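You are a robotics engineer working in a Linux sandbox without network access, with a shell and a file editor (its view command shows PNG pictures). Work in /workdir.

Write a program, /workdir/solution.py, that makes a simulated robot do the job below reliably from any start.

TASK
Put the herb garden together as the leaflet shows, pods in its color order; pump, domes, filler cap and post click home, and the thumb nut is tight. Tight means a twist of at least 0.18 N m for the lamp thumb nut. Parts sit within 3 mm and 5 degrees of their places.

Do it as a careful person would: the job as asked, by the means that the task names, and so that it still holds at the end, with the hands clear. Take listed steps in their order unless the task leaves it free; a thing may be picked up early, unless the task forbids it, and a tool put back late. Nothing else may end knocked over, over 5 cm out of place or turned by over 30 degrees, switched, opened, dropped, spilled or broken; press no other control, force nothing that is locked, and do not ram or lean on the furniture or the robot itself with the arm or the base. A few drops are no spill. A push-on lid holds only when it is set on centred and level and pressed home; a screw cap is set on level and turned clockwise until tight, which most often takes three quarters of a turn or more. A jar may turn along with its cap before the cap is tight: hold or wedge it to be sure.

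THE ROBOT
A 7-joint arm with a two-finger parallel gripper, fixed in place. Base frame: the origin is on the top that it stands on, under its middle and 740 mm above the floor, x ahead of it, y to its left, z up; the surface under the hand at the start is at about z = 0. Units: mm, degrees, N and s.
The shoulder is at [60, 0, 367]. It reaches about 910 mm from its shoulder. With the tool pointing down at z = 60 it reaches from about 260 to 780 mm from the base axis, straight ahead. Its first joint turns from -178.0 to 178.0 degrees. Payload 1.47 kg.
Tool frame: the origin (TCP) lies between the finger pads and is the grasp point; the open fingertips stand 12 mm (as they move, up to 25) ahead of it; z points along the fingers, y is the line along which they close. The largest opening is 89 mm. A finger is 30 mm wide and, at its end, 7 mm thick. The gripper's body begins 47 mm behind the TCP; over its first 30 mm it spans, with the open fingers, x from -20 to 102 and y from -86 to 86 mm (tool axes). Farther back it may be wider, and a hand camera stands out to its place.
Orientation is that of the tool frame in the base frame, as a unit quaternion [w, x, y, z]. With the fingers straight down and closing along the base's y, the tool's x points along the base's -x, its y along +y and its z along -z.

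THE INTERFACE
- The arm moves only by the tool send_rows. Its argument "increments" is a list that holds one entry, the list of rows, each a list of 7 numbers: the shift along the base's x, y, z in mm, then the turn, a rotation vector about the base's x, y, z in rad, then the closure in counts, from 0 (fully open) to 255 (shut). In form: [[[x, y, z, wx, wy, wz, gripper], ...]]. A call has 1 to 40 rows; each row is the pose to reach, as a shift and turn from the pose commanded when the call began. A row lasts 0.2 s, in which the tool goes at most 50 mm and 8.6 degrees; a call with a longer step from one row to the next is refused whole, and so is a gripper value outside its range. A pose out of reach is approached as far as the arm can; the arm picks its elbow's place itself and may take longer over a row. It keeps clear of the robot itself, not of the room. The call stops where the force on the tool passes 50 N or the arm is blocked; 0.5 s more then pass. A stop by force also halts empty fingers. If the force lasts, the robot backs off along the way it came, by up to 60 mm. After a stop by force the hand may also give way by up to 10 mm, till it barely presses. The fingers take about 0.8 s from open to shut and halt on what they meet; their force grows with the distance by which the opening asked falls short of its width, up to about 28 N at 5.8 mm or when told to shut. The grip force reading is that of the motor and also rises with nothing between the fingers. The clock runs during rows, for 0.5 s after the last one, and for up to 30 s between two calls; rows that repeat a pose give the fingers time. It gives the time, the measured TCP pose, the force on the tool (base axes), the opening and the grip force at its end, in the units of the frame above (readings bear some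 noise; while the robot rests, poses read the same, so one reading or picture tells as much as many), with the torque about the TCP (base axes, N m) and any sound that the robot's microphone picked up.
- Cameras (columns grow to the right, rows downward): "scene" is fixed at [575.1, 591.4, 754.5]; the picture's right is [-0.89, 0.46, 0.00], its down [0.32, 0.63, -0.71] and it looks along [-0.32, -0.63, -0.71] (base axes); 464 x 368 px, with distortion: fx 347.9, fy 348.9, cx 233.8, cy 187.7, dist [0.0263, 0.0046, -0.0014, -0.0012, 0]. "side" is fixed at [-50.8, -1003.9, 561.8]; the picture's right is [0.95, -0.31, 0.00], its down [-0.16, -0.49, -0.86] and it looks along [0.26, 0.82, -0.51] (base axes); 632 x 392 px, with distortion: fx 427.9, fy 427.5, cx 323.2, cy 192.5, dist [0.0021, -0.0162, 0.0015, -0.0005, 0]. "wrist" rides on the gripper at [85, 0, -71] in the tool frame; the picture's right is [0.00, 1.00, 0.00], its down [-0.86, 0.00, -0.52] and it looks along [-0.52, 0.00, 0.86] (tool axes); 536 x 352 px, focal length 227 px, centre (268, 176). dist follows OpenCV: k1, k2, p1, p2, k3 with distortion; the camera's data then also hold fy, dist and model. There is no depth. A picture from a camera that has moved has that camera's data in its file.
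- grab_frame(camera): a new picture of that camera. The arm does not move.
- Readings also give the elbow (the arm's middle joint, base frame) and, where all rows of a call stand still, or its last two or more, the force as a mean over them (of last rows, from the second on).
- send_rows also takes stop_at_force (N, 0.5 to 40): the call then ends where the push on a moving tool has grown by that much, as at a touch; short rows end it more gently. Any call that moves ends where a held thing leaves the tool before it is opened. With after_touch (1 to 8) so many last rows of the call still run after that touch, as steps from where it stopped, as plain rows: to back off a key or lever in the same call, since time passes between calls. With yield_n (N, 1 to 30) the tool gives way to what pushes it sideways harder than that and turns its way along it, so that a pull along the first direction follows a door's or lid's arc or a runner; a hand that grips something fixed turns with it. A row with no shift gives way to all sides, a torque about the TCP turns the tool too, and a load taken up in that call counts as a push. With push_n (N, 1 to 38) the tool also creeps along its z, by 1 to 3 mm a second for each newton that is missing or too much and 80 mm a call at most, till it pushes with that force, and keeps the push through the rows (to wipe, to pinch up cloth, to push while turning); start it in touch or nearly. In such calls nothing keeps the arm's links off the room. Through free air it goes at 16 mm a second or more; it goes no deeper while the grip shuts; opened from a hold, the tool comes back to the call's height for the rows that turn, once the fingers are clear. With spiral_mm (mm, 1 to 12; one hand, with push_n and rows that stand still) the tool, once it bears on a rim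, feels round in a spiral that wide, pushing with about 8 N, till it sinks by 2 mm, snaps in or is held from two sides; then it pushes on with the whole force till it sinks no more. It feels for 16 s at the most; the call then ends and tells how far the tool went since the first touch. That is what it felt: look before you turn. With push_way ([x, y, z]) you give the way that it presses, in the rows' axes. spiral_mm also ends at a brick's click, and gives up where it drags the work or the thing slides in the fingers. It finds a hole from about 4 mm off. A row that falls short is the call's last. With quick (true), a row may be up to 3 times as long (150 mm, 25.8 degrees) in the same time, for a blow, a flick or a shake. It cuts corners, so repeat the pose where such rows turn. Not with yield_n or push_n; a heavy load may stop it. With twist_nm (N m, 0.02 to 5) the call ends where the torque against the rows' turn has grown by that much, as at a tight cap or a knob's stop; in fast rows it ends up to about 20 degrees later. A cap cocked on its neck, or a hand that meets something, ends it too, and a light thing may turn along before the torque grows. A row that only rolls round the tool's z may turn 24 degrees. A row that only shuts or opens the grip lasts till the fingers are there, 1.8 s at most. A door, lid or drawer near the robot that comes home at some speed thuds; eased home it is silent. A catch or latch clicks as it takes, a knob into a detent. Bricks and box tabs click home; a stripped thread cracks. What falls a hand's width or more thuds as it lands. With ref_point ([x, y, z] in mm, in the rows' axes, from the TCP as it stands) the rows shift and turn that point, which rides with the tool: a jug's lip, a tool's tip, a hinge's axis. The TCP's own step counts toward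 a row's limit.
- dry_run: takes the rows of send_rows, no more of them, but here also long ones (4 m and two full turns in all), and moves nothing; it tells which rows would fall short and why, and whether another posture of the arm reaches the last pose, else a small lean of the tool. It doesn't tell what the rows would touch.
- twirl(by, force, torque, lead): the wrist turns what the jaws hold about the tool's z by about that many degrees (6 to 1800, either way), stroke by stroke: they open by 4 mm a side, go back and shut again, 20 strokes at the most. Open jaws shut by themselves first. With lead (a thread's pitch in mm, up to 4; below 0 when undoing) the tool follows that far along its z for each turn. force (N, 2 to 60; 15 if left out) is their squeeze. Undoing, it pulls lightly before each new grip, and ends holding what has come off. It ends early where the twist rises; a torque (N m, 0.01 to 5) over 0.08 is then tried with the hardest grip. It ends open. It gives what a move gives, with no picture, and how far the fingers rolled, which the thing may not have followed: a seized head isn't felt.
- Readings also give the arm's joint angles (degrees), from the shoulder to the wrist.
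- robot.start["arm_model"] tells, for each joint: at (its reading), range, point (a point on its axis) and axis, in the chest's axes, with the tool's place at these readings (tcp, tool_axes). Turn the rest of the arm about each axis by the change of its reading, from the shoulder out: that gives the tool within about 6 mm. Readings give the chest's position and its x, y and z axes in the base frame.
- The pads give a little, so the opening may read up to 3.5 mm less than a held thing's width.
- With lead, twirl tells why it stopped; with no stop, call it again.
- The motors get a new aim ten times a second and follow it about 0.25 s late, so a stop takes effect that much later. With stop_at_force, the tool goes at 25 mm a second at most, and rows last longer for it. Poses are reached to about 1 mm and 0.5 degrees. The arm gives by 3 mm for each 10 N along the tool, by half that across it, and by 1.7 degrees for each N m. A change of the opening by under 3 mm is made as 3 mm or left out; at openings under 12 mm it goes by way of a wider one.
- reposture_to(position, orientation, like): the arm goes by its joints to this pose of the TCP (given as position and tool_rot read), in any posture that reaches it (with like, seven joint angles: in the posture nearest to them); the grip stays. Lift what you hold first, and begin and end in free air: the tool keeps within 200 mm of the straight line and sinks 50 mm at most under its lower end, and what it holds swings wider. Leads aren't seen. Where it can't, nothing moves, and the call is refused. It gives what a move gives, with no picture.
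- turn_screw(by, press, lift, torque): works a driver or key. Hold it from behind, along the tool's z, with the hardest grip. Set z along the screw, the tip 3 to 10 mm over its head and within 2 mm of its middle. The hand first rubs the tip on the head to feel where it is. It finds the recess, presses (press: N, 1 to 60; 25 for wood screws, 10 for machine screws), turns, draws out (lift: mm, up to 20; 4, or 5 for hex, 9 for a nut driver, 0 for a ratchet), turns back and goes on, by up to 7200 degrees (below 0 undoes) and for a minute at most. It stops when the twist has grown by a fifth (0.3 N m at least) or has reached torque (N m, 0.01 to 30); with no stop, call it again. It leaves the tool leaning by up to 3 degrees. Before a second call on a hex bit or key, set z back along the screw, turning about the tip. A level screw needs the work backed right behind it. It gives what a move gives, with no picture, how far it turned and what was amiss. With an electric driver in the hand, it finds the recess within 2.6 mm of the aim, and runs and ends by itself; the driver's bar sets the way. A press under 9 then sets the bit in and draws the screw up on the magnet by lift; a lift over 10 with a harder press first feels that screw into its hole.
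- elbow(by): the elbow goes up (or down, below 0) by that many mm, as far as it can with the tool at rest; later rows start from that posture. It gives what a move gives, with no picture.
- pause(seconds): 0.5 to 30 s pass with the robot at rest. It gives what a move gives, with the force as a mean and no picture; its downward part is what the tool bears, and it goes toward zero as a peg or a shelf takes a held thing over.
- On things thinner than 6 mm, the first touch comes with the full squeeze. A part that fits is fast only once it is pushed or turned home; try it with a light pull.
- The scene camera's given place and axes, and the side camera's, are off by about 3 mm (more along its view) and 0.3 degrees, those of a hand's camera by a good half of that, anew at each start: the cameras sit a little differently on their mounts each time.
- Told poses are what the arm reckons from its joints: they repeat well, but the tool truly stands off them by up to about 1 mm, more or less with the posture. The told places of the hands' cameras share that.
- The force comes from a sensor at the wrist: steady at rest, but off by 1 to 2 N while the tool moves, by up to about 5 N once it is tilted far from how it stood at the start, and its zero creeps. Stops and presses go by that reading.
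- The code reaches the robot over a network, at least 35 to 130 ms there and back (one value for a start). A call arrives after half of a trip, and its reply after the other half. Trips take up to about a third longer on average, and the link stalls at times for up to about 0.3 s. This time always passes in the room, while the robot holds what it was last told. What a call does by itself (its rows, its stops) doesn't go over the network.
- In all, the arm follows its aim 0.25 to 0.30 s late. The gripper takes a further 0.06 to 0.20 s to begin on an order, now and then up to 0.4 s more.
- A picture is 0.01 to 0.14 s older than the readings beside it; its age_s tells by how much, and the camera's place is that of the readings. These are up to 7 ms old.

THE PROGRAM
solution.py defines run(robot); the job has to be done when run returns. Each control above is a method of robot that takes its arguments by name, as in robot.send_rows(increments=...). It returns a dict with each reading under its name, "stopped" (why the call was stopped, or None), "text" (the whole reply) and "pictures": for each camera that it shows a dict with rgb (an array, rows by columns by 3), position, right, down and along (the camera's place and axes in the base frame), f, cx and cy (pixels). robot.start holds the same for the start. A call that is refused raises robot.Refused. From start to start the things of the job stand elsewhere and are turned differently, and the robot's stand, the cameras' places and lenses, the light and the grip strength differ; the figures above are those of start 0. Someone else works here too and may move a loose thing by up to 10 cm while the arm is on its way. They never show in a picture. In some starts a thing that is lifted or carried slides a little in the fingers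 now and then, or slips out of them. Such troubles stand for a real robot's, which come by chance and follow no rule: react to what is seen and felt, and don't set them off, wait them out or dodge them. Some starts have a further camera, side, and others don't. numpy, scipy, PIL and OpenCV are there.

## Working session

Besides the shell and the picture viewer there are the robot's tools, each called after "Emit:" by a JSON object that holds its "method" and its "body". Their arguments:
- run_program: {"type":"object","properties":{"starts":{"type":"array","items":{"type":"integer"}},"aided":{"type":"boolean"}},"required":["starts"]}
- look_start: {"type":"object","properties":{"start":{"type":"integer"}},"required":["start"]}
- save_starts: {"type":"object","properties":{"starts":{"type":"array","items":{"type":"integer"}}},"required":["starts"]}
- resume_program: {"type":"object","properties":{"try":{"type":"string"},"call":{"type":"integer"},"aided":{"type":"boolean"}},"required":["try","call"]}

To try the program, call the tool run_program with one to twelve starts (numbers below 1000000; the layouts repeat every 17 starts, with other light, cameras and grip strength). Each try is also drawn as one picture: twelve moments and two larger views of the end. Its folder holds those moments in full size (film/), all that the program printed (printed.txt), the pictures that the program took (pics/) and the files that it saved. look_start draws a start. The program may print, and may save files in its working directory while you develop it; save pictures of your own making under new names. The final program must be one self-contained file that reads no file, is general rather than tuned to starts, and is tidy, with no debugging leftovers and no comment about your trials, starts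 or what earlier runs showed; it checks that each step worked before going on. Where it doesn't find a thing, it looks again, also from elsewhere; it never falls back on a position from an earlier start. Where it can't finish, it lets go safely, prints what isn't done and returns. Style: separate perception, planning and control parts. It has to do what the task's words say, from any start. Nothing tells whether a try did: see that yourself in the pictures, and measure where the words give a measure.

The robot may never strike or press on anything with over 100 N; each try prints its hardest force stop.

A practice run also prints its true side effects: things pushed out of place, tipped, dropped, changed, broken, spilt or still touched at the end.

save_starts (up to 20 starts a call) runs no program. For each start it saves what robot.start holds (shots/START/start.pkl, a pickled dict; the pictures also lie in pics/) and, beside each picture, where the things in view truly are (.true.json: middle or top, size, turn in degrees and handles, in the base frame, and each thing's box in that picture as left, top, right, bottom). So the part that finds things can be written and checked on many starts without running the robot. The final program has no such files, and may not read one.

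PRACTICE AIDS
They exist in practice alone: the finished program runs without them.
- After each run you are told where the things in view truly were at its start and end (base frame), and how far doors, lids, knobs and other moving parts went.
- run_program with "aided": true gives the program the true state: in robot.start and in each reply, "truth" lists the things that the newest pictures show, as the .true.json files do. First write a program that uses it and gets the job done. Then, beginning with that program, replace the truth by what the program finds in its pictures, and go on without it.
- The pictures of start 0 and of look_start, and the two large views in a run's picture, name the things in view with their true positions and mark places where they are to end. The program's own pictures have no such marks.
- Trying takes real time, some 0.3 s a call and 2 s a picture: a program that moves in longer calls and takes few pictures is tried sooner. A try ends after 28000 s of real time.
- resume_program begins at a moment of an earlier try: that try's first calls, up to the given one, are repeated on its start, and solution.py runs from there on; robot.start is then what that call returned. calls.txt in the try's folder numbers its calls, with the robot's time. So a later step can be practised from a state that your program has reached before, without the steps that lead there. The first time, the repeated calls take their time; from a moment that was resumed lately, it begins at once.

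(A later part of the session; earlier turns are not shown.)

```bash
cd /workdir && cat src/c_scene.py src/d_kin.py
```

```text
# ---- The whole scene --------------------------------------------------------

def table_outline(views):
    """Corners of the wooden top that the views show."""
    step, line = 10.0, np.arange(-1100.0, 1100.0, 10.0)
    places = np.stack(np.meshgrid(line, line, [0.0]), axis=-1)[:, :, 0]
    wood, seen = np.zeros((2, len(line), len(line)))
    for view in views:
        index = view.index(places)
        wood += view.fit_of(("wood",))[index]
        seen += view.open[index]
    mask = cv2.morphologyEx((wood > 0.5 * seen).astype(np.uint8), cv2.MORPH_OPEN, np.ones((5, 5), np.uint8))
    patches = cv2.findContours(mask, cv2.RETR_EXTERNAL, cv2.CHAIN_APPROX_SIMPLE)[0]
    if not patches:
        return None
    largest = max(map(cv2.contourArea, patches))
    outline = np.vstack([patch for patch in patches if cv2.contourArea(patch) > 0.25 * largest])
    return cv2.boxPoints(cv2.minAreaRect(outline)) * step + line[0]


def sides_of(corners):
    """Middle, inward normal and length of each side of a convex outline."""
    for a, b in zip(corners, np.roll(corners, 1, axis=0)):
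        normal = unit(np.array([a[1] - b[1], b[0] - a[0]]))
        yield (a + b) / 2, normal * np.sign((corners.mean(axis=0) - a) @ normal), np.linalg.norm(b - a)


class Scene:
    """What is known of the table: the fixtures, the loose parts, and the parts that are built in."""

    def __init__(self, outline):
        self.outline = outline
        self.top, self.stand = Thing(TABLE, np.eye(4)), Thing(STAND, np.eye(4))
        long_sides = sorted(sides_of(outline), key=lambda side: -side[2])[:2]
        middle, normal, _ = max(long_sides, key=lambda side: -side[0] @ side[1])
        wall = Thing(WALL, upright(*(middle + 5 * normal), 0, np.degrees(np.arctan2(normal[0], -normal[1]))))
        self.fixtures, self.loose, self.built = [self.top, self.stand, wall], [], []

    @property
    def things(self):
        return self.fixtures + self.loose + self.built

    @property
    def blinds(self):
        """The things that may hide others."""
        return [thing for thing in self.things if thing.kind not in (TABLE, WALL)]

    def all_of(self, kind):
        return [thing for thing in self.things if thing.kind is kind]

    def first(self, kind):
        return next(iter(self.all_of(kind)), None)

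    def lacking(self, kinds=tuple(KIT)):
        return [kind for kind in kinds if len(self.all_of(kind)) < KIT[kind]]

    def add(self, thing):
        if thing.kind is TANK:
            self.built.insert(0, thing)
        else:
            (self.loose if thing.kind.bands else self.fixtures).append(thing)
        if thing.kind is LEAFLET:
            self.fixtures.append(Thing(LEAFLET_PROP, thing.pose @ inverse(LEAFLET.rests[0])))

    def on_table(self, places, margin=0.0):
        """Which places lie inside the table's outline by at least the margin."""
        return np.all([(places[:, :2] - middle) @ normal > margin for middle, normal, _ in sides_of(self.outline)], axis=0)

    def vacant(self, places, margin=3.0):
        """Which places on the table no known thing stands on."""
        free = self.on_table(places, 5)
        for thing in self.blinds:
            if thing.kind not in (RACK, HOLDER, POST, GAUGE):
                near = free & (np.linalg.norm(places[:, :2] - thing.middle[:2], axis=1) < thing.kind.radius + margin)
                free[near] = thing.distance(places[near] + 8 * UP) > margin
        return free


def credible(sighting):
    return sighting.match > 0.5 and sighting.fit.support > 0.3 and sighting.score > 1.08


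def clash(a, b):
    """Whether two sightings claim the same room."""
    return any(other.distance(carry(one.pose, one.kind.skin)).min() < -2 for one, other in ((a, b), (b, a)))


def gather(scene, kinds, views, centre=(0, 0, 0), radius=1000.0):
    """Looks for what the scene lacks of some kinds, and adds the most credible sightings."""
    sightings = []
    for kind in scene.lacking(kinds):
        wanted = KIT[kind] - len(scene.all_of(kind))
        sightings += search(template_of(kind), views, scene.blinds, centre, radius, wanted + 3, scene.vacant)
    added = []
    for sighting in sorted(filter(credible, sightings), key=lambda sighting: -sighting.score):
        if scene.lacking([sighting.thing.kind]) and not any(clash(sighting.thing, thing) for thing in added):
            added.append(sighting.thing)
            scene.add(sighting.thing)
    return sightings


def best_of(kind, frames, views, others):
    """The one of some rough poses at which a kind lies best on the pictures' edges, with its support."""
    things = [Thing(kind, frame) for frame in frames]
    fits = [align([one], views_of(one, views), others, level_frame(one), level_doubt(one, 4, 5)) for one in things]
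    return max(((fit.support, thing) for fit, thing in zip(fits, things)), key=lambda pair: pair[0], default=(0, None))


def find_rack(scene, views):
    """Finds the rack, which is as wooden as the table, by its row of dark holes."""
    holes = [sighting.thing.pose[:2, 3] for sighting in
             search(template_of(RACK_HOLE), views, scene.blinds, (0, 0, 0), 1000, 14, scene.vacant) if sighting.score > 1]
    frames, pitch = [], RACK_PLACES[1] - RACK_PLACES[0]
    for a, b in itertools.combinations(holes, 2):
        if abs(np.linalg.norm(b - a) - pitch) < 4:
            heading = np.degrees(np.arctan2(*(b - a)[::-1]))
            frames += [upright(*a, 0, heading) @ upright(-x, 0) for x in RACK_PLACES[:3]]
    support, rack = best_of(RACK, frames, views, scene.blinds)
    if support > 0.3:
        scene.add(rack)


def find_holder(scene, views, centre=(0, 0, 0), radius=1000.0):
    """Finds the gauge by its orange top, the post by its shiny top nearby, and the holder under the two."""
    best, found, post = 1.3, (), template_of(POST)
    headings = np.arange(0, 360, 3.0)
    for gauge in search(template_of(GAUGE), views, scene.blinds, centre, radius, 4, scene.vacant)[:2]:
        frames = [upright(*gauge.thing.pose[:2, 3], 0, heading) @ upright(-GAUGE_FROM_POST, 0) for heading in headings]
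        places = np.array([frame[:3, 3] for frame in frames])
        matches = post.match(places, 0, post.sights(places, views, scene.blinds))
        frame = frames[matches.argmax()]
        group = [Thing(HOLDER, frame), Thing(POST, raised(frame, HOLDER_FLOOR)), gauge.thing]
        fit = align(group, views, scene.blinds, gauge.thing.pose, (1, 1, 0, 0, 0, 6))
        if gauge.score + matches.max() + fit.support > best:
            best, found = gauge.score + matches.max() + fit.support, group
    for thing in found:
        scene.add(thing)
    return best


def rest_on_rack(scene, part, views):
    """A part that stands in one of the rack's holes stands on the rack's floor."""
    for rack in scene.all_of(RACK):
        if part.pose[2, 3] < 1 and lean_of(part.pose) < 5 and rack.distance(part.pose[None, :3, 3] + 15 * UP)[0] < 0:
            part.pose = raised(part.pose, RACK_FLOOR)
            align([part], views_of(part, views), scene.blinds, level_frame(part), level_doubt(part, 5, 0))


def read_order(views, leaflet):
    """The pods' colours from left to right as the leaflet draws them, or None if they can't be made out."""
    shifts = grid_of(np.zeros(3), 7, 1.0)
    spots = carry(leaflet.pose, shifts[:, None, None] + LEAFLET_PODS[:, None] + grid_of(np.zeros(3), 2, 1.0))
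    best, order = 0.45, None
    for view in views:
        index = view.index(spots)
        fits = {colour: view.fit_of((colour,))[index].mean(axis=2) for colour in POD_COLOURS}
        for colours in itertools.permutations(POD_COLOURS):
            each = np.array([fits[colour][:, place] for place, colour in enumerate(colours)])
            score = (0.5 * each.mean(axis=0) + 0.5 * np.sort(each, axis=0)[1]).max()
            if score > best:
                best, order = score, colours
    return order


def read_table(scene, views, centre=(0, 0, 0), radius=1000.0):
    """Adds to the scene what it lacks and the views show within a radius of a centre."""
    gather(scene, LARGE, views, centre, radius)
    if scene.lacking([HOLDER]):
        find_holder(scene, views, centre, radius)
    known = list(scene.loose)
    gather(scene, SMALL, views, centre, radius)
    if scene.lacking([RACK]):
        find_rack(scene, views)
    for part in scene.loose:
        if part not in known:
            rest_on_rack(scene, part, views)


# ---- Measuring again from close by ------------------------------------------

def match_of(thing, views, others):
    """How well the views' colours fit a thing where it is."""
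    rests = thing.kind.rests
    template = template_of(thing.kind, int(np.argmax([rest[2, :3] @ thing.pose[2, :3] for rest in rests])))
    frame = thing.pose @ inverse(template.rest)
    places = frame[None, :3, 3]
    return float(template.match(places, yaw_of(frame), template.sights(places, views, others))[0])


def sight_again(scene, thing, views, shift=4.0):
    """A new sighting of a thing near the place where it is known to be."""
    others, seen = [other for other in scene.blinds if other is not thing], Thing(thing.kind, thing.pose)
    fit = align([seen], views, others, level_frame(seen), level_doubt(seen, shift, shift))
    return Sighting(seen, match_of(seen, views, others), fit)


def present(sighting):
    """Whether a sighting bears out that a thing is where it was thought to be."""
    return sighting.fit.support > 0.15 and sighting.score > 0.5


def measure_garden(scene, base, point, views, held=(), shift=4.0):
    """Measures the built-in parts as one, then the base that takes the next part at a point.
    Tells whether the views bear out where they are."""
    others = [*(thing for thing in scene.blinds if thing not in scene.built), *held]
    before = [thing.pose for thing in scene.built]
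    fit = align(scene.built, views, others, pose(point), (shift, shift, 0, 0, 0, shift / 3))
    if fit.support < 0.25 or fit.count < 20:
        for thing, frame in zip(scene.built, before):
            thing.pose = frame
        return fit.count < 20
    if base is not scene.built[0]:
        align([base], views, others + scene.built, pose(point), (1, 1, 0, 0, 0, 0.4 if base.kind is DECK else 0))
    return True


class Load:
    """A part in the fingers: the pose at which it was gripped, and its edges as the camera saw them then."""

    def __init__(self, part, grip, view):
        self.kind, self.grip = part.kind, grip
        self.in_hand = self.gripped = inverse(view.tool) @ part.pose
        self.gripped[1, 3] -= (self.gripped @ grip.frame)[1, 3]
        seen = self.thing(view.tool)
        align([seen], [view], [], self._pads(view), (1.5, 0.5, 1.5, 0.5, 1.5, 0.5))
        self.likeness = likeness_of(seen, view)

    @staticmethod
    def _pads(view):
        """A frame between the pads whose y is the closing line and whose z points up."""
        closing = view.tool[:3, 1]
        across = unit(np.cross(closing, UP))
        return pose(carry(view.tool, (0, 0, 12)), np.c_[across, closing, np.cross(across, closing)])

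    def thing(self, tool):
        return Thing(self.kind, tool @ self.in_hand)

    def follow(self, view):
        """Takes in how far the part has slid since it was gripped."""
        seen = Thing(self.likeness, view.tool @ self.in_hand @ inverse(self.gripped))
        fit = align([seen], [view], [], self._pads(view), (1.5, 0.1, 10, 3, 10, 0.1))
        slid = inverse(view.tool) @ seen.pose @ self.gripped
        moves = carry(slid, self.kind.skin) - carry(self.gripped, self.kind.skin)
        self.in_hand = slid if fit.support > 0.3 and np.abs(moves).max() > 1.2 else self.gripped


# =============================================================================
# 3. Planning
# =============================================================================

# ---- The arm ----------------------------------------------------------------

SHOULDER = np.array([60.0, 0.0, 367.0])
UPPER_ARM, ELBOW_OFFSET = 293.0, 52.5
FOREARM, FOREARM_OFFSET = 342.5, 77.5
WRIST_OFFSET, WRIST_TO_TCP = 76.0, 247.0

# The joint ranges that plans keep to, and how near to their ends a joint begins to strain.
JOINT_LOW = np.array([-170.0, -100, -100, 42, -120, 10, -165])
JOINT_HIGH = np.array([170.0, 110, 100, 175, 120, 165, 165])
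JOINT_EASE = np.array([20.0, 20, 30, 20, 40, 20, 35])


def dot(a, b):
    return (a * b).sum(axis=-1)


def tool_pose(place, yaw, tilt=0.0):
    """The tool pointing down with its camera looking along the yaw; a tilt swings the fingers that way."""
    return pose(place, turn("z", yaw) @ turn("y", 180 - tilt))


def forward(joints):
    """Frames of the upper arm, forearm, wrist and tool for seven joint angles."""
    q = joints
    upper = pose(SHOULDER, turn("z", q[0]) @ turn("y", q[1]) @ turn("z", q[2]))
    fore = upper @ pose((ELBOW_OFFSET, 0, UPPER_ARM), turn("y", q[3] - 180) @ turn("x", 180))
    wrist = fore @ pose((FOREARM_OFFSET, 0, FOREARM), turn("z", q[4]) @ turn("y", -q[5]))
    return upper, fore, wrist, wrist @ pose((WRIST_OFFSET, 0, WRIST_TO_TCP), turn("z", q[6]))


def postures(tool):
    """Elbow-up ways to reach a tool pose: joint angles, swivels and elbow places, by the roll of the last joint."""
    tool_x, tool_y, tool_z = tool[:3, :3].T
    roll = np.radians(np.arange(-165.0, 166.0, 3.0))[:, None]
    offset = np.cos(roll) * tool_x - np.sin(roll) * tool_y
    hinge = -np.sin(roll) * tool_x - np.cos(roll) * tool_y
    reach = tool[:3, 3] - WRIST_TO_TCP * tool_z - WRIST_OFFSET * offset - SHOULDER
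    length = np.linalg.norm(reach, axis=1)
    line = reach / length[:, None]
    by_sine = UPPER_ARM * FOREARM_OFFSET + ELBOW_OFFSET * FOREARM
    by_cosine = UPPER_ARM * FOREARM - ELBOW_OFFSET * FOREARM_OFFSET
    squares = UPPER_ARM ** 2 + ELBOW_OFFSET ** 2 + FOREARM ** 2 + FOREARM_OFFSET ** 2
    cosine = (squares - length ** 2) / (2 * np.hypot(by_sine, by_cosine))
    bend = np.arccos(np.clip(cosine, -1, 1)) - np.arctan2(by_sine, by_cosine)
    s, c = np.sin(bend), np.cos(bend)
    a = (UPPER_ARM + FOREARM_OFFSET * s - FOREARM * c) / length
    b = (ELBOW_OFFSET + FOREARM_OFFSET * c + FOREARM * s) / length
    top = unit(UP - line[:, 2:] * line)
    side = np.cross(line, top)
    share = np.hypot(dot(top, hinge), dot(side, hinge))
    needed = (s * b - c * a) * dot(line, hinge) / ((c * b + s * a) * np.maximum(share, 1e-9))
    middle, spread = np.arctan2(dot(side, hinge), dot(top, hinge)), np.arccos(np.clip(needed, -1, 1))
    one, other = wrap(middle + spread, 2 * np.pi), wrap(middle - spread, 2 * np.pi)
    swivel = np.where(np.abs(one) < np.abs(other), one, other)
    out = np.cos(swivel)[:, None] * top + np.sin(swivel)[:, None] * side
    upper, across = a[:, None] * line + b[:, None] * out, b[:, None] * line - a[:, None] * out
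    fore, fore_across = s[:, None] * across - c[:, None] * upper, c[:, None] * across + s[:, None] * upper
    sign = np.where(dot(upper[:, :2], across[:, :2]) >= 0, 1.0, -1.0)
    q1 = np.arctan2(sign * upper[:, 1], sign * upper[:, 0])
    q2 = sign * np.arccos(np.clip(upper[:, 2], -1, 1))
    pitch_axis = np.c_[-np.sin(q1), np.cos(q1), 0 * q1]
    q3 = np.arctan2(dot(across, pitch_axis), dot(across, np.cross(pitch_axis, upper)))
    q6 = np.arctan2(dot(offset, fore), fore @ tool_z)
    rolled = np.cos(q6)[:, None] * offset - np.sin(q6)[:, None] * tool_z
    q5 = np.arctan2(dot(rolled, np.cross(fore, fore_across)), dot(rolled, fore_across))
    joints = np.degrees(np.c_[q1, q2, q3, np.pi - bend, q5, q6, roll])
    real = (np.abs(cosine) < 1) & (np.abs(needed) < 1)
    return joints[real], np.degrees(swivel[real]), (SHOULDER + UPPER_ARM * upper + ELBOW_OFFSET * across)[real]


def squeeze(room, ease):
    """Cost of having little room: 0 with as much as the ease, 1 with none, infinite with less."""
    return np.where(room < 0, np.inf, np.maximum(1 - room / ease, 0) ** 2)


def easiest_posture(tool):
    """Strain and joint angles of the easiest way to reach a tool pose; the strain is infinite out of reach."""
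    joints, swivels, elbows = postures(tool)
    if not len(joints):
        return np.inf, None
    to_elbow, to_pole = (elbows - SHOULDER)[:, :2], POLE - SHOULDER[:2]
    nearest = np.clip(to_elbow @ to_pole / np.maximum(dot(to_elbow, to_elbow), 1), 0, 1)[:, None] * to_elbow
    strains = squeeze(np.minimum(joints - JOINT_LOW, JOINT_HIGH - joints), JOINT_EASE).sum(axis=1)
    strains += 1.5 * squeeze(np.linalg.norm(nearest - to_pole, axis=1) - 105, 60) + (swivels / 35) ** 2
    strains[np.abs(swivels) > 55] = np.inf
    return strains.min(), joints[strains.argmin()]


def arm_balls(joints):
    """Middles and radii of balls that cover the arm from the elbow to the gripper."""
    _, fore, wrist, _ = forward(joints)
    middles = np.vstack([carry(fore, [(0, 0, 0), (77, 0, 110), (77, 0, 190), (77, 0, 270)]),
                         carry(wrist, [(0, 0, 0), (76, 0, 0), (76, 0, 55)])])
    return middles, np.array([60, 48, 48, 48, 54, 50, 44])
```

```bash
cd /workdir && cat src/e_plan.py src/e_step.py
```

```text
# ---- Keeping clear ----------------------------------------------------------

def gap(a, b, limit):
    """Distance between two things, as far as it is below the limit; below 0 where they overlap."""
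    if np.linalg.norm(a.middle - b.middle) > a.kind.radius + b.kind.radius + limit:
        return limit
    for one, other in ((a, b), (b, a)):
        if one.kind.radius < 400:
            points = carry(inverse(other.pose) @ one.pose, one.kind.skin)
            points = points[((points > other.kind.low - limit) & (points < other.kind.high + limit)).all(axis=1)]
            if len(points):
                limit = max(min(limit, other.kind.shape.distance(points).min()), -3.0)
    return limit


class Hand:
    """The gripper at some opening, and the kind that it holds at some pose in the tool's frame."""

    def __init__(self, opening, kind=None, in_hand=None):
        self.opening, self.kind, self.in_hand = opening, kind, in_hand

    def gaps(self, tool, things, limit):
        """How far the gripper (first row) and what it holds (second row) are from each of the things."""
        bodies = [Thing(gripper_kind(round(self.opening)), tool)]
        if self.kind:
            bodies.append(Thing(self.kind, tool @ self.in_hand))
        return np.array([[gap(body, thing, limit) for thing in things] for body in bodies])


def arm_gap(joints, things, limit=45.0):
    """Distance of the arm from the things, as far as it is below the limit."""
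    middles, radii = arm_balls(joints)
    for thing in things:
        points = carry(inverse(thing.pose), middles)
        beyond = np.maximum(thing.kind.low - points, points - thing.kind.high).max(axis=1)
        if (beyond - radii).min() < limit:
            limit = min(limit, (thing.kind.shape.distance(points) - radii).min())
    return limit


def strain_at(tool, opening, things, touching=()):
    """How awkward a pose is for the arm and the empty gripper; it may come very near to what it is touching."""
    strain, joints = easiest_posture(tool)
    if np.isfinite(strain):
        gaps = Hand(opening).gaps(tool, things, 16)[0]
        close = np.array([thing in touching for thing in things])
        strain += squeeze(gaps[close] - 0.3, 1e-6).sum() + 2 * squeeze(gaps[~close] - 3, 13).sum()
    if np.isfinite(strain):
        strain += squeeze(arm_gap(joints, things) - 5, 35)
    return float(strain)


def between(start, goal, step, degrees=7.0):
    """Poses along the straight way from one pose to another, without the first."""
    shift, spin = goal[:3, 3] - start[:3, 3], rotvec(goal[:3, :3] @ start[:3, :3].T)
    count = int(max(np.linalg.norm(shift) / step, np.degrees(np.linalg.norm(spin)) / degrees)) + 1
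    return [pose(start[:3, 3] + share * shift, cv2.Rodrigues(share * spin)[0] @ start[:3, :3])
            for share in np.arange(1, count + 1) / count]


def leaves_freely(corners, hand, things):
    """Whether a way that begins among things comes no nearer to any of them than it must."""
    first = hand.gaps(corners[0], things, 5)
    needed = np.where(first < -2, -np.inf, np.minimum(first - 0.8, 4))
    for start, goal in zip(corners, corners[1:]):
        strain, joints = easiest_posture(goal)
        if not np.isfinite(strain) or arm_gap(joints, things) < 5:
            return False
        if any((hand.gaps(tool, things, 5) < needed).any() for tool in between(start, goal, 12)):
            return False
    return True


def way_out(tool, height, hand, things):
    """Corners of a way from a pose among things up into free air: straight up, or else first aside."""
    ways = [[height * UP], [-height * tool[:3, 2] / max(-tool[2, 2], 0.6)]]
    for lift, heading in itertools.product((14, 32), range(0, 360, 45)):
        aside = 40 * turn("z", heading)[:, 0]
        ways.append([lift * UP, lift * UP + aside, height * UP + aside])
    return first_free([[shifted(tool, offset) for offset in way] for way in ways], tool, hand, things)


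def first_free(ways, tool, hand, things):
    """The first of some ways that leads freely from a pose into free air; None if none does."""
    return next((way for way in ways
                 if hand.gaps(way[-1], things, 10).min() > 6 and leaves_freely([tool, *way], hand, things)), None)


def way_from_under(part, things, height):
    """Poses that lead a part out from under something that overhangs it; none if it can be lifted straight up."""
    things = [thing for thing in things if thing.kind is not TABLE and gap(part, thing, 160) < 160]

    def pose_of(cell):
        x, y, z, spin = np.multiply(cell, (14, 14, 12.5, 5))
        return pose(part.pose[:3, 3] + (x, y, z), turn("z", spin) @ part.pose[:3, :3])

    @functools.lru_cache(maxsize=None)
    def room(cell):
        moved = Thing(part.kind, pose_of(cell))
        return min((gap(moved, thing, 16) for thing in things), default=16)

    top = int(height / 12.5)
    if min(room((0, 0, z, 0)) for z in range(1, top + 1)) > min(3, room((0, 0, 0, 0)) - 0.8):
        return []
    moves = [move for move in itertools.product((-1, 0, 1), repeat=4) if np.abs(move).sum() == 1]
    queue, seen = [(0, 0, [(0, 0, 1, 0)])], set()
    while queue and len(seen) < 6000:
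        cells = heapq.heappop(queue)[-1]
        if cells[-1][2] == top:
            return [pose_of(np.add(a, b) / 2) for a, b in zip([cells[0], *cells], [*cells, cells[-1]])]
        for cell in {tuple(np.add(cells[-1], move).tolist()) for move in moves} - seen:
            seen.add(cell)
            if cell[2] > 0 and room(cell) > 4:
                heapq.heappush(queue, (-int(min(room(cell), 13)), len(cells) - 2 * cell[2], [*cells, cell]))
    return []


# ---- Routes through free air ------------------------------------------------

def to_polar(tool, roll):
    """A tool pose as bearing, range, height, twist and two leans about the arm's base; the twist lies near the roll."""
    x, y, z = tool[:3, 3] - SHOULDER * (1, 1, 0)
    bearing = np.degrees(np.arctan2(y, x))
    local = turn("z", -bearing) @ tool[:3, :3]
    lean = unit(np.cross(-UP, local[:, 2])) * np.arccos(np.clip(-local[2, 2], -1, 1))
    level = cv2.Rodrigues(-lean)[0] @ local
    twist = roll + wrap(-np.degrees(np.arctan2(level[1, 0], level[0, 0])) - roll)
    return np.array([bearing, np.hypot(x, y), z, twist, *np.degrees(lean[:2])])


def from_polar(polar):
    bearing, radius, z, twist, *lean = polar
    local = nudge((radius, 0, z, *lean, 0)) @ tool_pose((0, 0, 0), 180 - twist)
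    return upright(SHOULDER[0], SHOULDER[1], 0, bearing) @ local


def posture_near(polar):
    """Joint angles for a polar pose, moved in or out as little as is needed to reach it with ease."""
    for shift in (0, -25, 25, -50, 50, -90, 90, -140):
        strain, joints = easiest_posture(from_polar(polar + (0, shift, 0, 0, 0, 0)))
        if strain < 1.5:
            return joints
    return None


def joint_line(start, goal):
    """Postures along the straight way between two, without the first."""
    levers = np.array([600, 600, 300, 400, 200, 200, 200])
    count = int(np.linalg.norm(np.radians(goal - start) * levers) / 25) + 1
    return [start + (goal - start) * k / count for k in range(1, count + 1)]


def detours(first, last):
    """Polar poses to pass between two ends, ever higher and wider round the arm's column."""
    low = min(first[2], last[2])
    options = itertools.product(range(0, int(max(540 - low, 1)), 40), (0, 70, 150), (None, 0, 1))
    for climb, bulge, turning in sorted(options, key=lambda o: o[0] + o[1] + 60 * (o[2] is not None)):
        above = [np.r_[end[:2], max(end[2], low + climb), end[3:]] for end in (first, last)]
        out = [np.r_[end[0], max(end[1], min(end[1] + bulge, 480)), end[2:]] for end in above]
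        across = list(out)
        if turning is not None:
            across.insert(1, np.r_[out[turning][:3], out[1 - turning][3:]])
        corners = [first, above[0], *across, above[1], last]
        vias = [a + (b - a) * share for a, b in zip(corners, corners[1:]) if np.abs(b - a).max() > 8
                for share in span(0, 1, 75 / max(abs(b[0] - a[0]), 1))[1:]]
        yield vias[:-1]


def route(joints, goal, hand, things):
    """Postures that lead through free air to a tool pose, as low as is safe; None if there are none."""
    strain, final = easiest_posture(goal)
    if not np.isfinite(strain):
        return None
    start = forward(joints)[3]
    ends = [(tool[:3, 3], hand.gaps(tool, things, 25).min(), arm_gap(angles, things))
            for tool, angles in ((start, joints), (goal, final))]

    def shortfall(stations, worst):
        """By how much a route falls short of the room that it should have; gives up beyond the worst."""
        passed = [angles for a, b in zip([joints, *stations], stations) for angles in joint_line(a, b)]
        short = 0.0
        for angles in passed[3::4] + passed[1::4] + passed[::2]:
            tool = forward(angles)[3]
            wanted = min(22, *(room - 1.5 + 0.15 * np.linalg.norm(tool[:3, 3] - place) for place, room, _ in ends))
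            room = hand.gaps(tool, things, 25).min()
            if room < min(wanted, 5) or arm_gap(angles, things) < min(8, ends[0][2] - 2, ends[1][2] - 2):
                return np.inf
            short = max(short, wanted - room)
            if short >= worst:
                break
        return short

    best, worst = None, np.inf
    for number, vias in enumerate(detours(to_polar(start, joints[6]), to_polar(goal, final[6]))):
        stations = [*map(posture_near, vias), final]
        short = shortfall(stations, worst) if all(angles is not None for angles in stations) else np.inf
        if short < worst:
            best, worst = stations, short
        if worst <= max(0, number - 30) / 6:
            break
    return best


# ---- Grips ------------------------------------------------------------------

FULL_OPENING = 88.0
LIFT = 85.0         # how high a part is lifted before it travels

# Where a part that would hide its seat from the camera waits instead, from the place over the seat.
PEEKS = {DECK: ((0, 70, 15), (0, -85, 15)), LAMP: ((45, 0, 5), (-45, 0, 5))}


class Grip:
    """A way to hold a kind: the tool's pose in the kind's frame, the width between the jaws, and its drawback."""

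    def __init__(self, frame, width, drawback):
        self.frame, self.width, self.drawback = frame, width, drawback
        self.wide, self.loose = min(width + 16, FULL_OPENING), width + 8


@functools.lru_cache(maxsize=None)
def grips_of(kind, tilts):
    """Grips on a kind's bands with the tool tilted about its closing line, the soundest first."""
    grips = []
    for (heading, width, x, y, low, high), tilt in itertools.product(kind.bands, tilts):
        half, tip = (high - low) / 2, fingertip(width)
        band = np.c_[np.full(21, x), np.full(21, y), np.linspace(low, high, 21)]
        depths = np.arange(max(half, 12 if abs(tilt) >= 40 else 0), -half, -2.5)[:5]
        for side, depth in itertools.product((0, -7, 7) if abs(tilt) > 5 else (0,), depths):
            frame = tool_pose(band[10], heading, tilt) @ pose((-side, 0, depth - tip))
            on_pad = carry(inverse(frame), band)
            share = np.mean((np.abs(on_pad[:, 0]) < 13) & (on_pad[:, 2] < tip + 0.1))
            jaws = Thing(gripper_kind(width + 2), frame)
            if 2 * half * share >= 5 and gap(jaws, Thing(kind, np.eye(4)), 2) > 0.5:
                drawback = 2.5 * (1 - share) ** 2 + 0.4 * (tilt != 0) + (tilt / 30) ** 2 + abs(side) / 40
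                grips.append(Grip(frame, width, drawback))
    return sorted(grips, key=lambda grip: grip.drawback)


class Stop:
    """A tool pose among things, as one of a thing's like poses gives it, with the way out from there."""

    def __init__(self, strain, spin, tool):
        self.strain, self.spin, self.tool = strain, spin, tool
        self.way_out = self.way_in = None


def stops_at(frame, kind, hold, openings, things, touching, bound=np.inf):
    """Stops for a tool pose (hold) in the frame of a kind, turned in all ways that leave it the same; best first."""
    tools = [(spin, frame @ spin @ hold) for spin in kind.spins()]
    ranked = sorted(((easiest_posture(tool)[0], spin, tool) for spin, tool in tools if tool[2, 2] < -0.45),
                    key=lambda entry: entry[0])
    stops = []
    for strain, spin, tool in ranked:
        if strain < bound:
            strain = strain_at(tool, openings[0], things, touching)
        for opening in openings[1:] if strain < bound else ():
            strain = max(strain, strain_at(tool, opening, things, touching))
        if strain < bound:
            stops.append(Stop(strain, spin, tool))
    return sorted(stops, key=lambda stop: stop.strain)


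def plan_pick(part, grip, things, touching, escape, bound=np.inf):
    """The best stop for taking a part with a grip, with its ways in and out; None if there is none."""
    others = [thing for thing in things if thing is not part]
    load = Hand(grip.width, part.kind, inverse(grip.frame))
    for stop in stops_at(part.pose, part.kind, grip.frame, (grip.wide, grip.width), others, touching, bound)[:4]:
        if escape:
            stop.way_out = first_free([[frame @ stop.spin @ grip.frame for frame in escape]], stop.tool, load, others)
        else:
            stop.way_out = way_out(stop.tool, LIFT, load, others)
        stop.way_in = stop.way_out and way_out(stop.tool, 65, Hand(grip.wide), things)
        if stop.way_in:
            stop.strain += 0.3 * (len(stop.way_in) - 1)
            return stop
    return None


def plan_put(kind, hold, grip, target, things, bound=np.inf):
    """The best stop for setting a held kind down at a target; None if there is none."""
    for stop in stops_at(target.pose, kind, hold, (grip.loose, grip.width), things, target.touching, bound)[:4]:
        over, load = raised(stop.tool, target.hover), Hand(grip.width, kind, inverse(hold))
        ways = [[over, shifted(over, target.pose[:3, :3] @ aside)] for aside in PEEKS.get(kind, ())] + [[over]]
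        loaded = [thing for thing in things if thing not in target.touching]
        stop.way_in = next((way for way in ways if leaves_freely([stop.tool, *way], load, loaded)), None)
        if stop.way_in:
            stop.way_out = way_out(stop.tool, 60, Hand(grip.loose), [*things, Thing(kind, target.pose)])
            if stop.way_out:
                return stop
    return None


class Target:
    """A pose at which to set a part down, what it touches there, and how high it hovers first."""

    def __init__(self, frame, touching, hover, on_table=False):
        self.pose, self.touching, self.hover, self.on_table = frame, touching, hover, on_table


class Transfer:
    """How to bring a part to a target in one grip."""

    def __init__(self, part, grip, pick, target, put):
        self.part, self.grip, self.pick, self.target, self.put = part, grip, pick, target, put
        self.strain = grip.drawback + pick.strain + put.strain


def plan_transfer(part, grips, targets, things, touching, bound=np.inf):
    """The least awkward transfer of a part to one of the targets, if one is under the bound."""
    best, others = None, [thing for thing in things if thing is not part]
    escape = way_from_under(part, others, LIFT + 45)
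    for grip in grips:
        if grip.drawback >= bound:
            break
        pick = plan_pick(part, grip, things, touching, escape, bound - grip.drawback)
        for target in targets if pick else ():
            put = plan_put(part.kind, grip.frame, grip, target, others, bound - grip.drawback - pick.strain)
            if put:
                best = Transfer(part, grip, pick, target, put)
                bound = best.strain - 0.15
    return best


# ---- Views ------------------------------------------------------------------

CAMERA_PLACE = np.array([85.0, 0.0, -71.0])
CLEAR_SIGHT = unit(np.array([-0.3, 0.0, 0.95]))     # a line of sight that passes the fingers, in the tool's frame
LOOK_DOWN = -21.0                                   # the tilt at which that line is about plumb


def viewing_pose(point, distance, yaw, tilt):
    """The tool pose from which the camera sees a point at a distance."""
    return tool_pose(point, yaw, tilt) @ pose(-CAMERA_PLACE - distance * CLEAR_SIGHT)


def survey_ring(radius, height, bearings, side):
    """Tool poses that look down on a circle round the arm, with the camera turned to one side."""
    return [viewing_pose(SHOULDER * (1, 1, 0) + radius * turn("z", bearing)[:, 0], height, bearing + side, LOOK_DOWN)
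            for bearing in bearings]


def plan_view(point, distance, things, yaws, tilts, subject=()):
    """The easiest pose from which a point is in clear sight; None if there is none."""
    best, bound = None, np.inf
    for extra, tilt, yaw in itertools.product((0, 50, 110), tilts, yaws):
        drawback = extra / 100 + abs(tilt - tilts[0]) / 40
        tool = viewing_pose(point, distance + extra, yaw, tilt)
        strain, joints = easiest_posture(tool)
        if strain + drawback >= bound or arm_gap(joints, things) < 20:
            continue
        hidden = any(thing.hides(np.array([point]), carry(tool, CAMERA_PLACE), 6)[0]
                     for thing in things if thing not in subject and thing.distance(np.array([point]))[0] > 8)
        if strain + drawback + 2 * hidden < bound and Hand(FULL_OPENING).gaps(tool, things, 30).min() > 25:
            best, bound = tool, strain + drawback + 2 * hidden
    return best


# ---- The leaflet's steps ----------------------------------------------------

TILTS = (0, 12, -12, 22, -22, 32, -32)
EASY = 3.0      # a transfer that strains more than this is compared with one by way of a new grip

# The parts that click home: the opening with which the fingertips press on them, and the height of their top.
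CROWNS = {PUMP: (14, 30.0), DOME: (0, 38.0), CAP: (0, 24.0), POST: (0, 236.0)}


class Step:
    """The fitting of one part.

    base, place  the step whose part this one sits on, and its seat there
    entry        how far above its seat the part meets what takes it
    hover        how far above its seat the part waits while the camera measures
    part         the part, once it has been let go in its seat
    """

    def __init__(self, name, kind, base=None, place=(0, 0, 0), entry=0.0, hover=0.0):
        self.name, self.kind, self.base, self.place, self.entry, self.hover = name, kind, base, place, entry, hover
        self.tilts = (0,) if kind is NUT else TILTS
        self.slack = min(entry - 2.5, 8.0) if kind in CROWNS else 2.5
        self.part, self.home, self.done = None, False, False

    @property
    def bases(self):
        return [self.base, *self.base.bases] if self.base else []

    @property
    def target(self):
        touching = [step.part for step in self.bases] if self.base.base else []
        return Target(self.base.part.pose @ pose(self.place), touching, self.hover)


def leaflet_steps(tank, order):
    """The fittings in the leaflet's order, for the pods' colours from left to right."""
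    start = Step("tank", TANK)
    start.part, start.done = tank, True
    pump = Step("pump", PUMP, start, (0, -5, 11), 7, 95)
    deck = Step("deck", DECK, start, (0, 0, 79.5), 9, 30)
    baskets = [Step(f"basket {n + 1}", BASKET, deck, (x, POD_ROW, -29), 42, 60) for n, x in enumerate(POD_PLACES)]
    pods = [Step(f"{colour} pod", PODS[colour], basket, (0, 0, 3.5), 53.5, 72) for colour, basket in zip(order, baskets)]
    domes = [Step(f"dome {n + 1}", DOME, pod, (0, 0, 41), 23, 45) for n, pod in enumerate(pods)]
    gauge = Step("gauge", GAUGE, deck, (-108, FRONT_ROW, -47.5), 60.5, 80)
    cap = Step("filler cap", CAP, deck, (108, FRONT_ROW, 4.1), 9, 45)
    post = Step("post", POST, start, (0, SOCKET, 17.3), 68.7, 90)
    lamp = Step("lamp", LAMP, post, (0, 0, 201.7), 34, 55)
    nut = Step("thumb nut", NUT, lamp, (0, 0, 24), 10.5, 30)
    return [pump, deck, *baskets, *pods, *domes, gauge, cap, post, lamp, nut]


def supports(scene):
    """What loose parts stand on."""
    return [scene.top, *scene.all_of(HOLDER), *scene.all_of(RACK)]


def free_spots(scene, part, count=4):
    """Targets on the table, in easy reach and with room round them, at which a part can be set down."""
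    places = grid_of(SHOULDER * (1, 1, 0), 620, 25)
    ranges = np.linalg.norm(places[:, :2] - SHOULDER[:2], axis=1)
    width = np.linalg.norm((part.kind.high - part.kind.low)[:2]) / 2
    others = [thing for thing in scene.blinds if thing is not part]
    room = np.min([thing.distance(places + height * UP) for thing in others for height in (15, 70, 140)], axis=0)
    cost = 3 * squeeze(room - min(width, 70) - 12, 90) + ((ranges - 430) / 220) ** 2
    cost += np.linalg.norm(places[:, :2] - part.middle[:2], axis=1) / 900
    cost[~scene.on_table(places, width + 60)] = np.inf
    stance = upright(-part.kind.middle[0], -part.kind.middle[1])
    targets = []
    while len(targets) < count and np.isfinite(cost.min()):
        place = places[cost.argmin()]
        cost[np.linalg.norm(places - place, axis=1) < 90] = np.inf
        for yaw in np.arange(0, part.kind.period or 1, 45):
            frame = upright(*place, yaw_of(part.pose) + yaw) @ stance
            if min(gap(Thing(part.kind, frame), thing, 12) for thing in others) >= 12:
                targets.append(Target(frame, [scene.top], LIFT, on_table=True))
    return targets


def plan_step(scene, step):
    """The loose part that is easiest to fit and its transfer: to its seat, or else to a spot from which a better
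    grip can be had. None if there is neither."""
    parts = [part for part in scene.loose if part.kind is step.kind]
    seated, best, bound = grips_of(step.kind, step.tilts), None, np.inf
    for part in sorted(parts, key=lambda part: abs(np.linalg.norm(part.middle - SHOULDER) - 550)):
        transfer = plan_transfer(part, seated, [step.target], scene.things, supports(scene), bound)
        if transfer:
            best, bound = transfer, transfer.strain - 0.15
    for part in parts if bound > EASY else ():
        others = [thing for thing in scene.things if thing is not part]
        spots = [spot for spot in free_spots(scene, part)[:8] if
                 plan_transfer(Thing(part.kind, spot.pose), seated, [step.target], others, supports(scene), bound - 1.2)]
        transfer = spots and plan_transfer(part, grips_of(part.kind, TILTS), spots, scene.things, supports(scene), bound)
        if transfer:
            best, bound = transfer, transfer.strain - 0.15
    return best


def plan_press(scene, step):
    """The opening and the stop with which the fingertips press on a part's top; None if there is none."""
    opening, height = CROWNS[step.kind]
    things = [thing for thing in scene.things if thing is not step.part]
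    best, bound = None, np.inf
    for tilt, heading in itertools.product(TILTS, (0, 90) if step.kind.period == 180 else (0,)):
        frame = tool_pose((0, 0, height), heading, tilt) @ pose((-14 * np.sign(tilt), 0, -fingertip(opening)))
        drawback = 0.5 * (tilt != 0) + (tilt / 25) ** 2
        for stop in stops_at(step.target.pose, step.kind, frame, (opening,), things, (), bound - drawback)[:3]:
            stop.way_in = way_out(stop.tool, 45, Hand(opening), things)
            if stop.way_in:
                best, bound = stop, stop.strain + drawback - 0.1
                break
    return best
```

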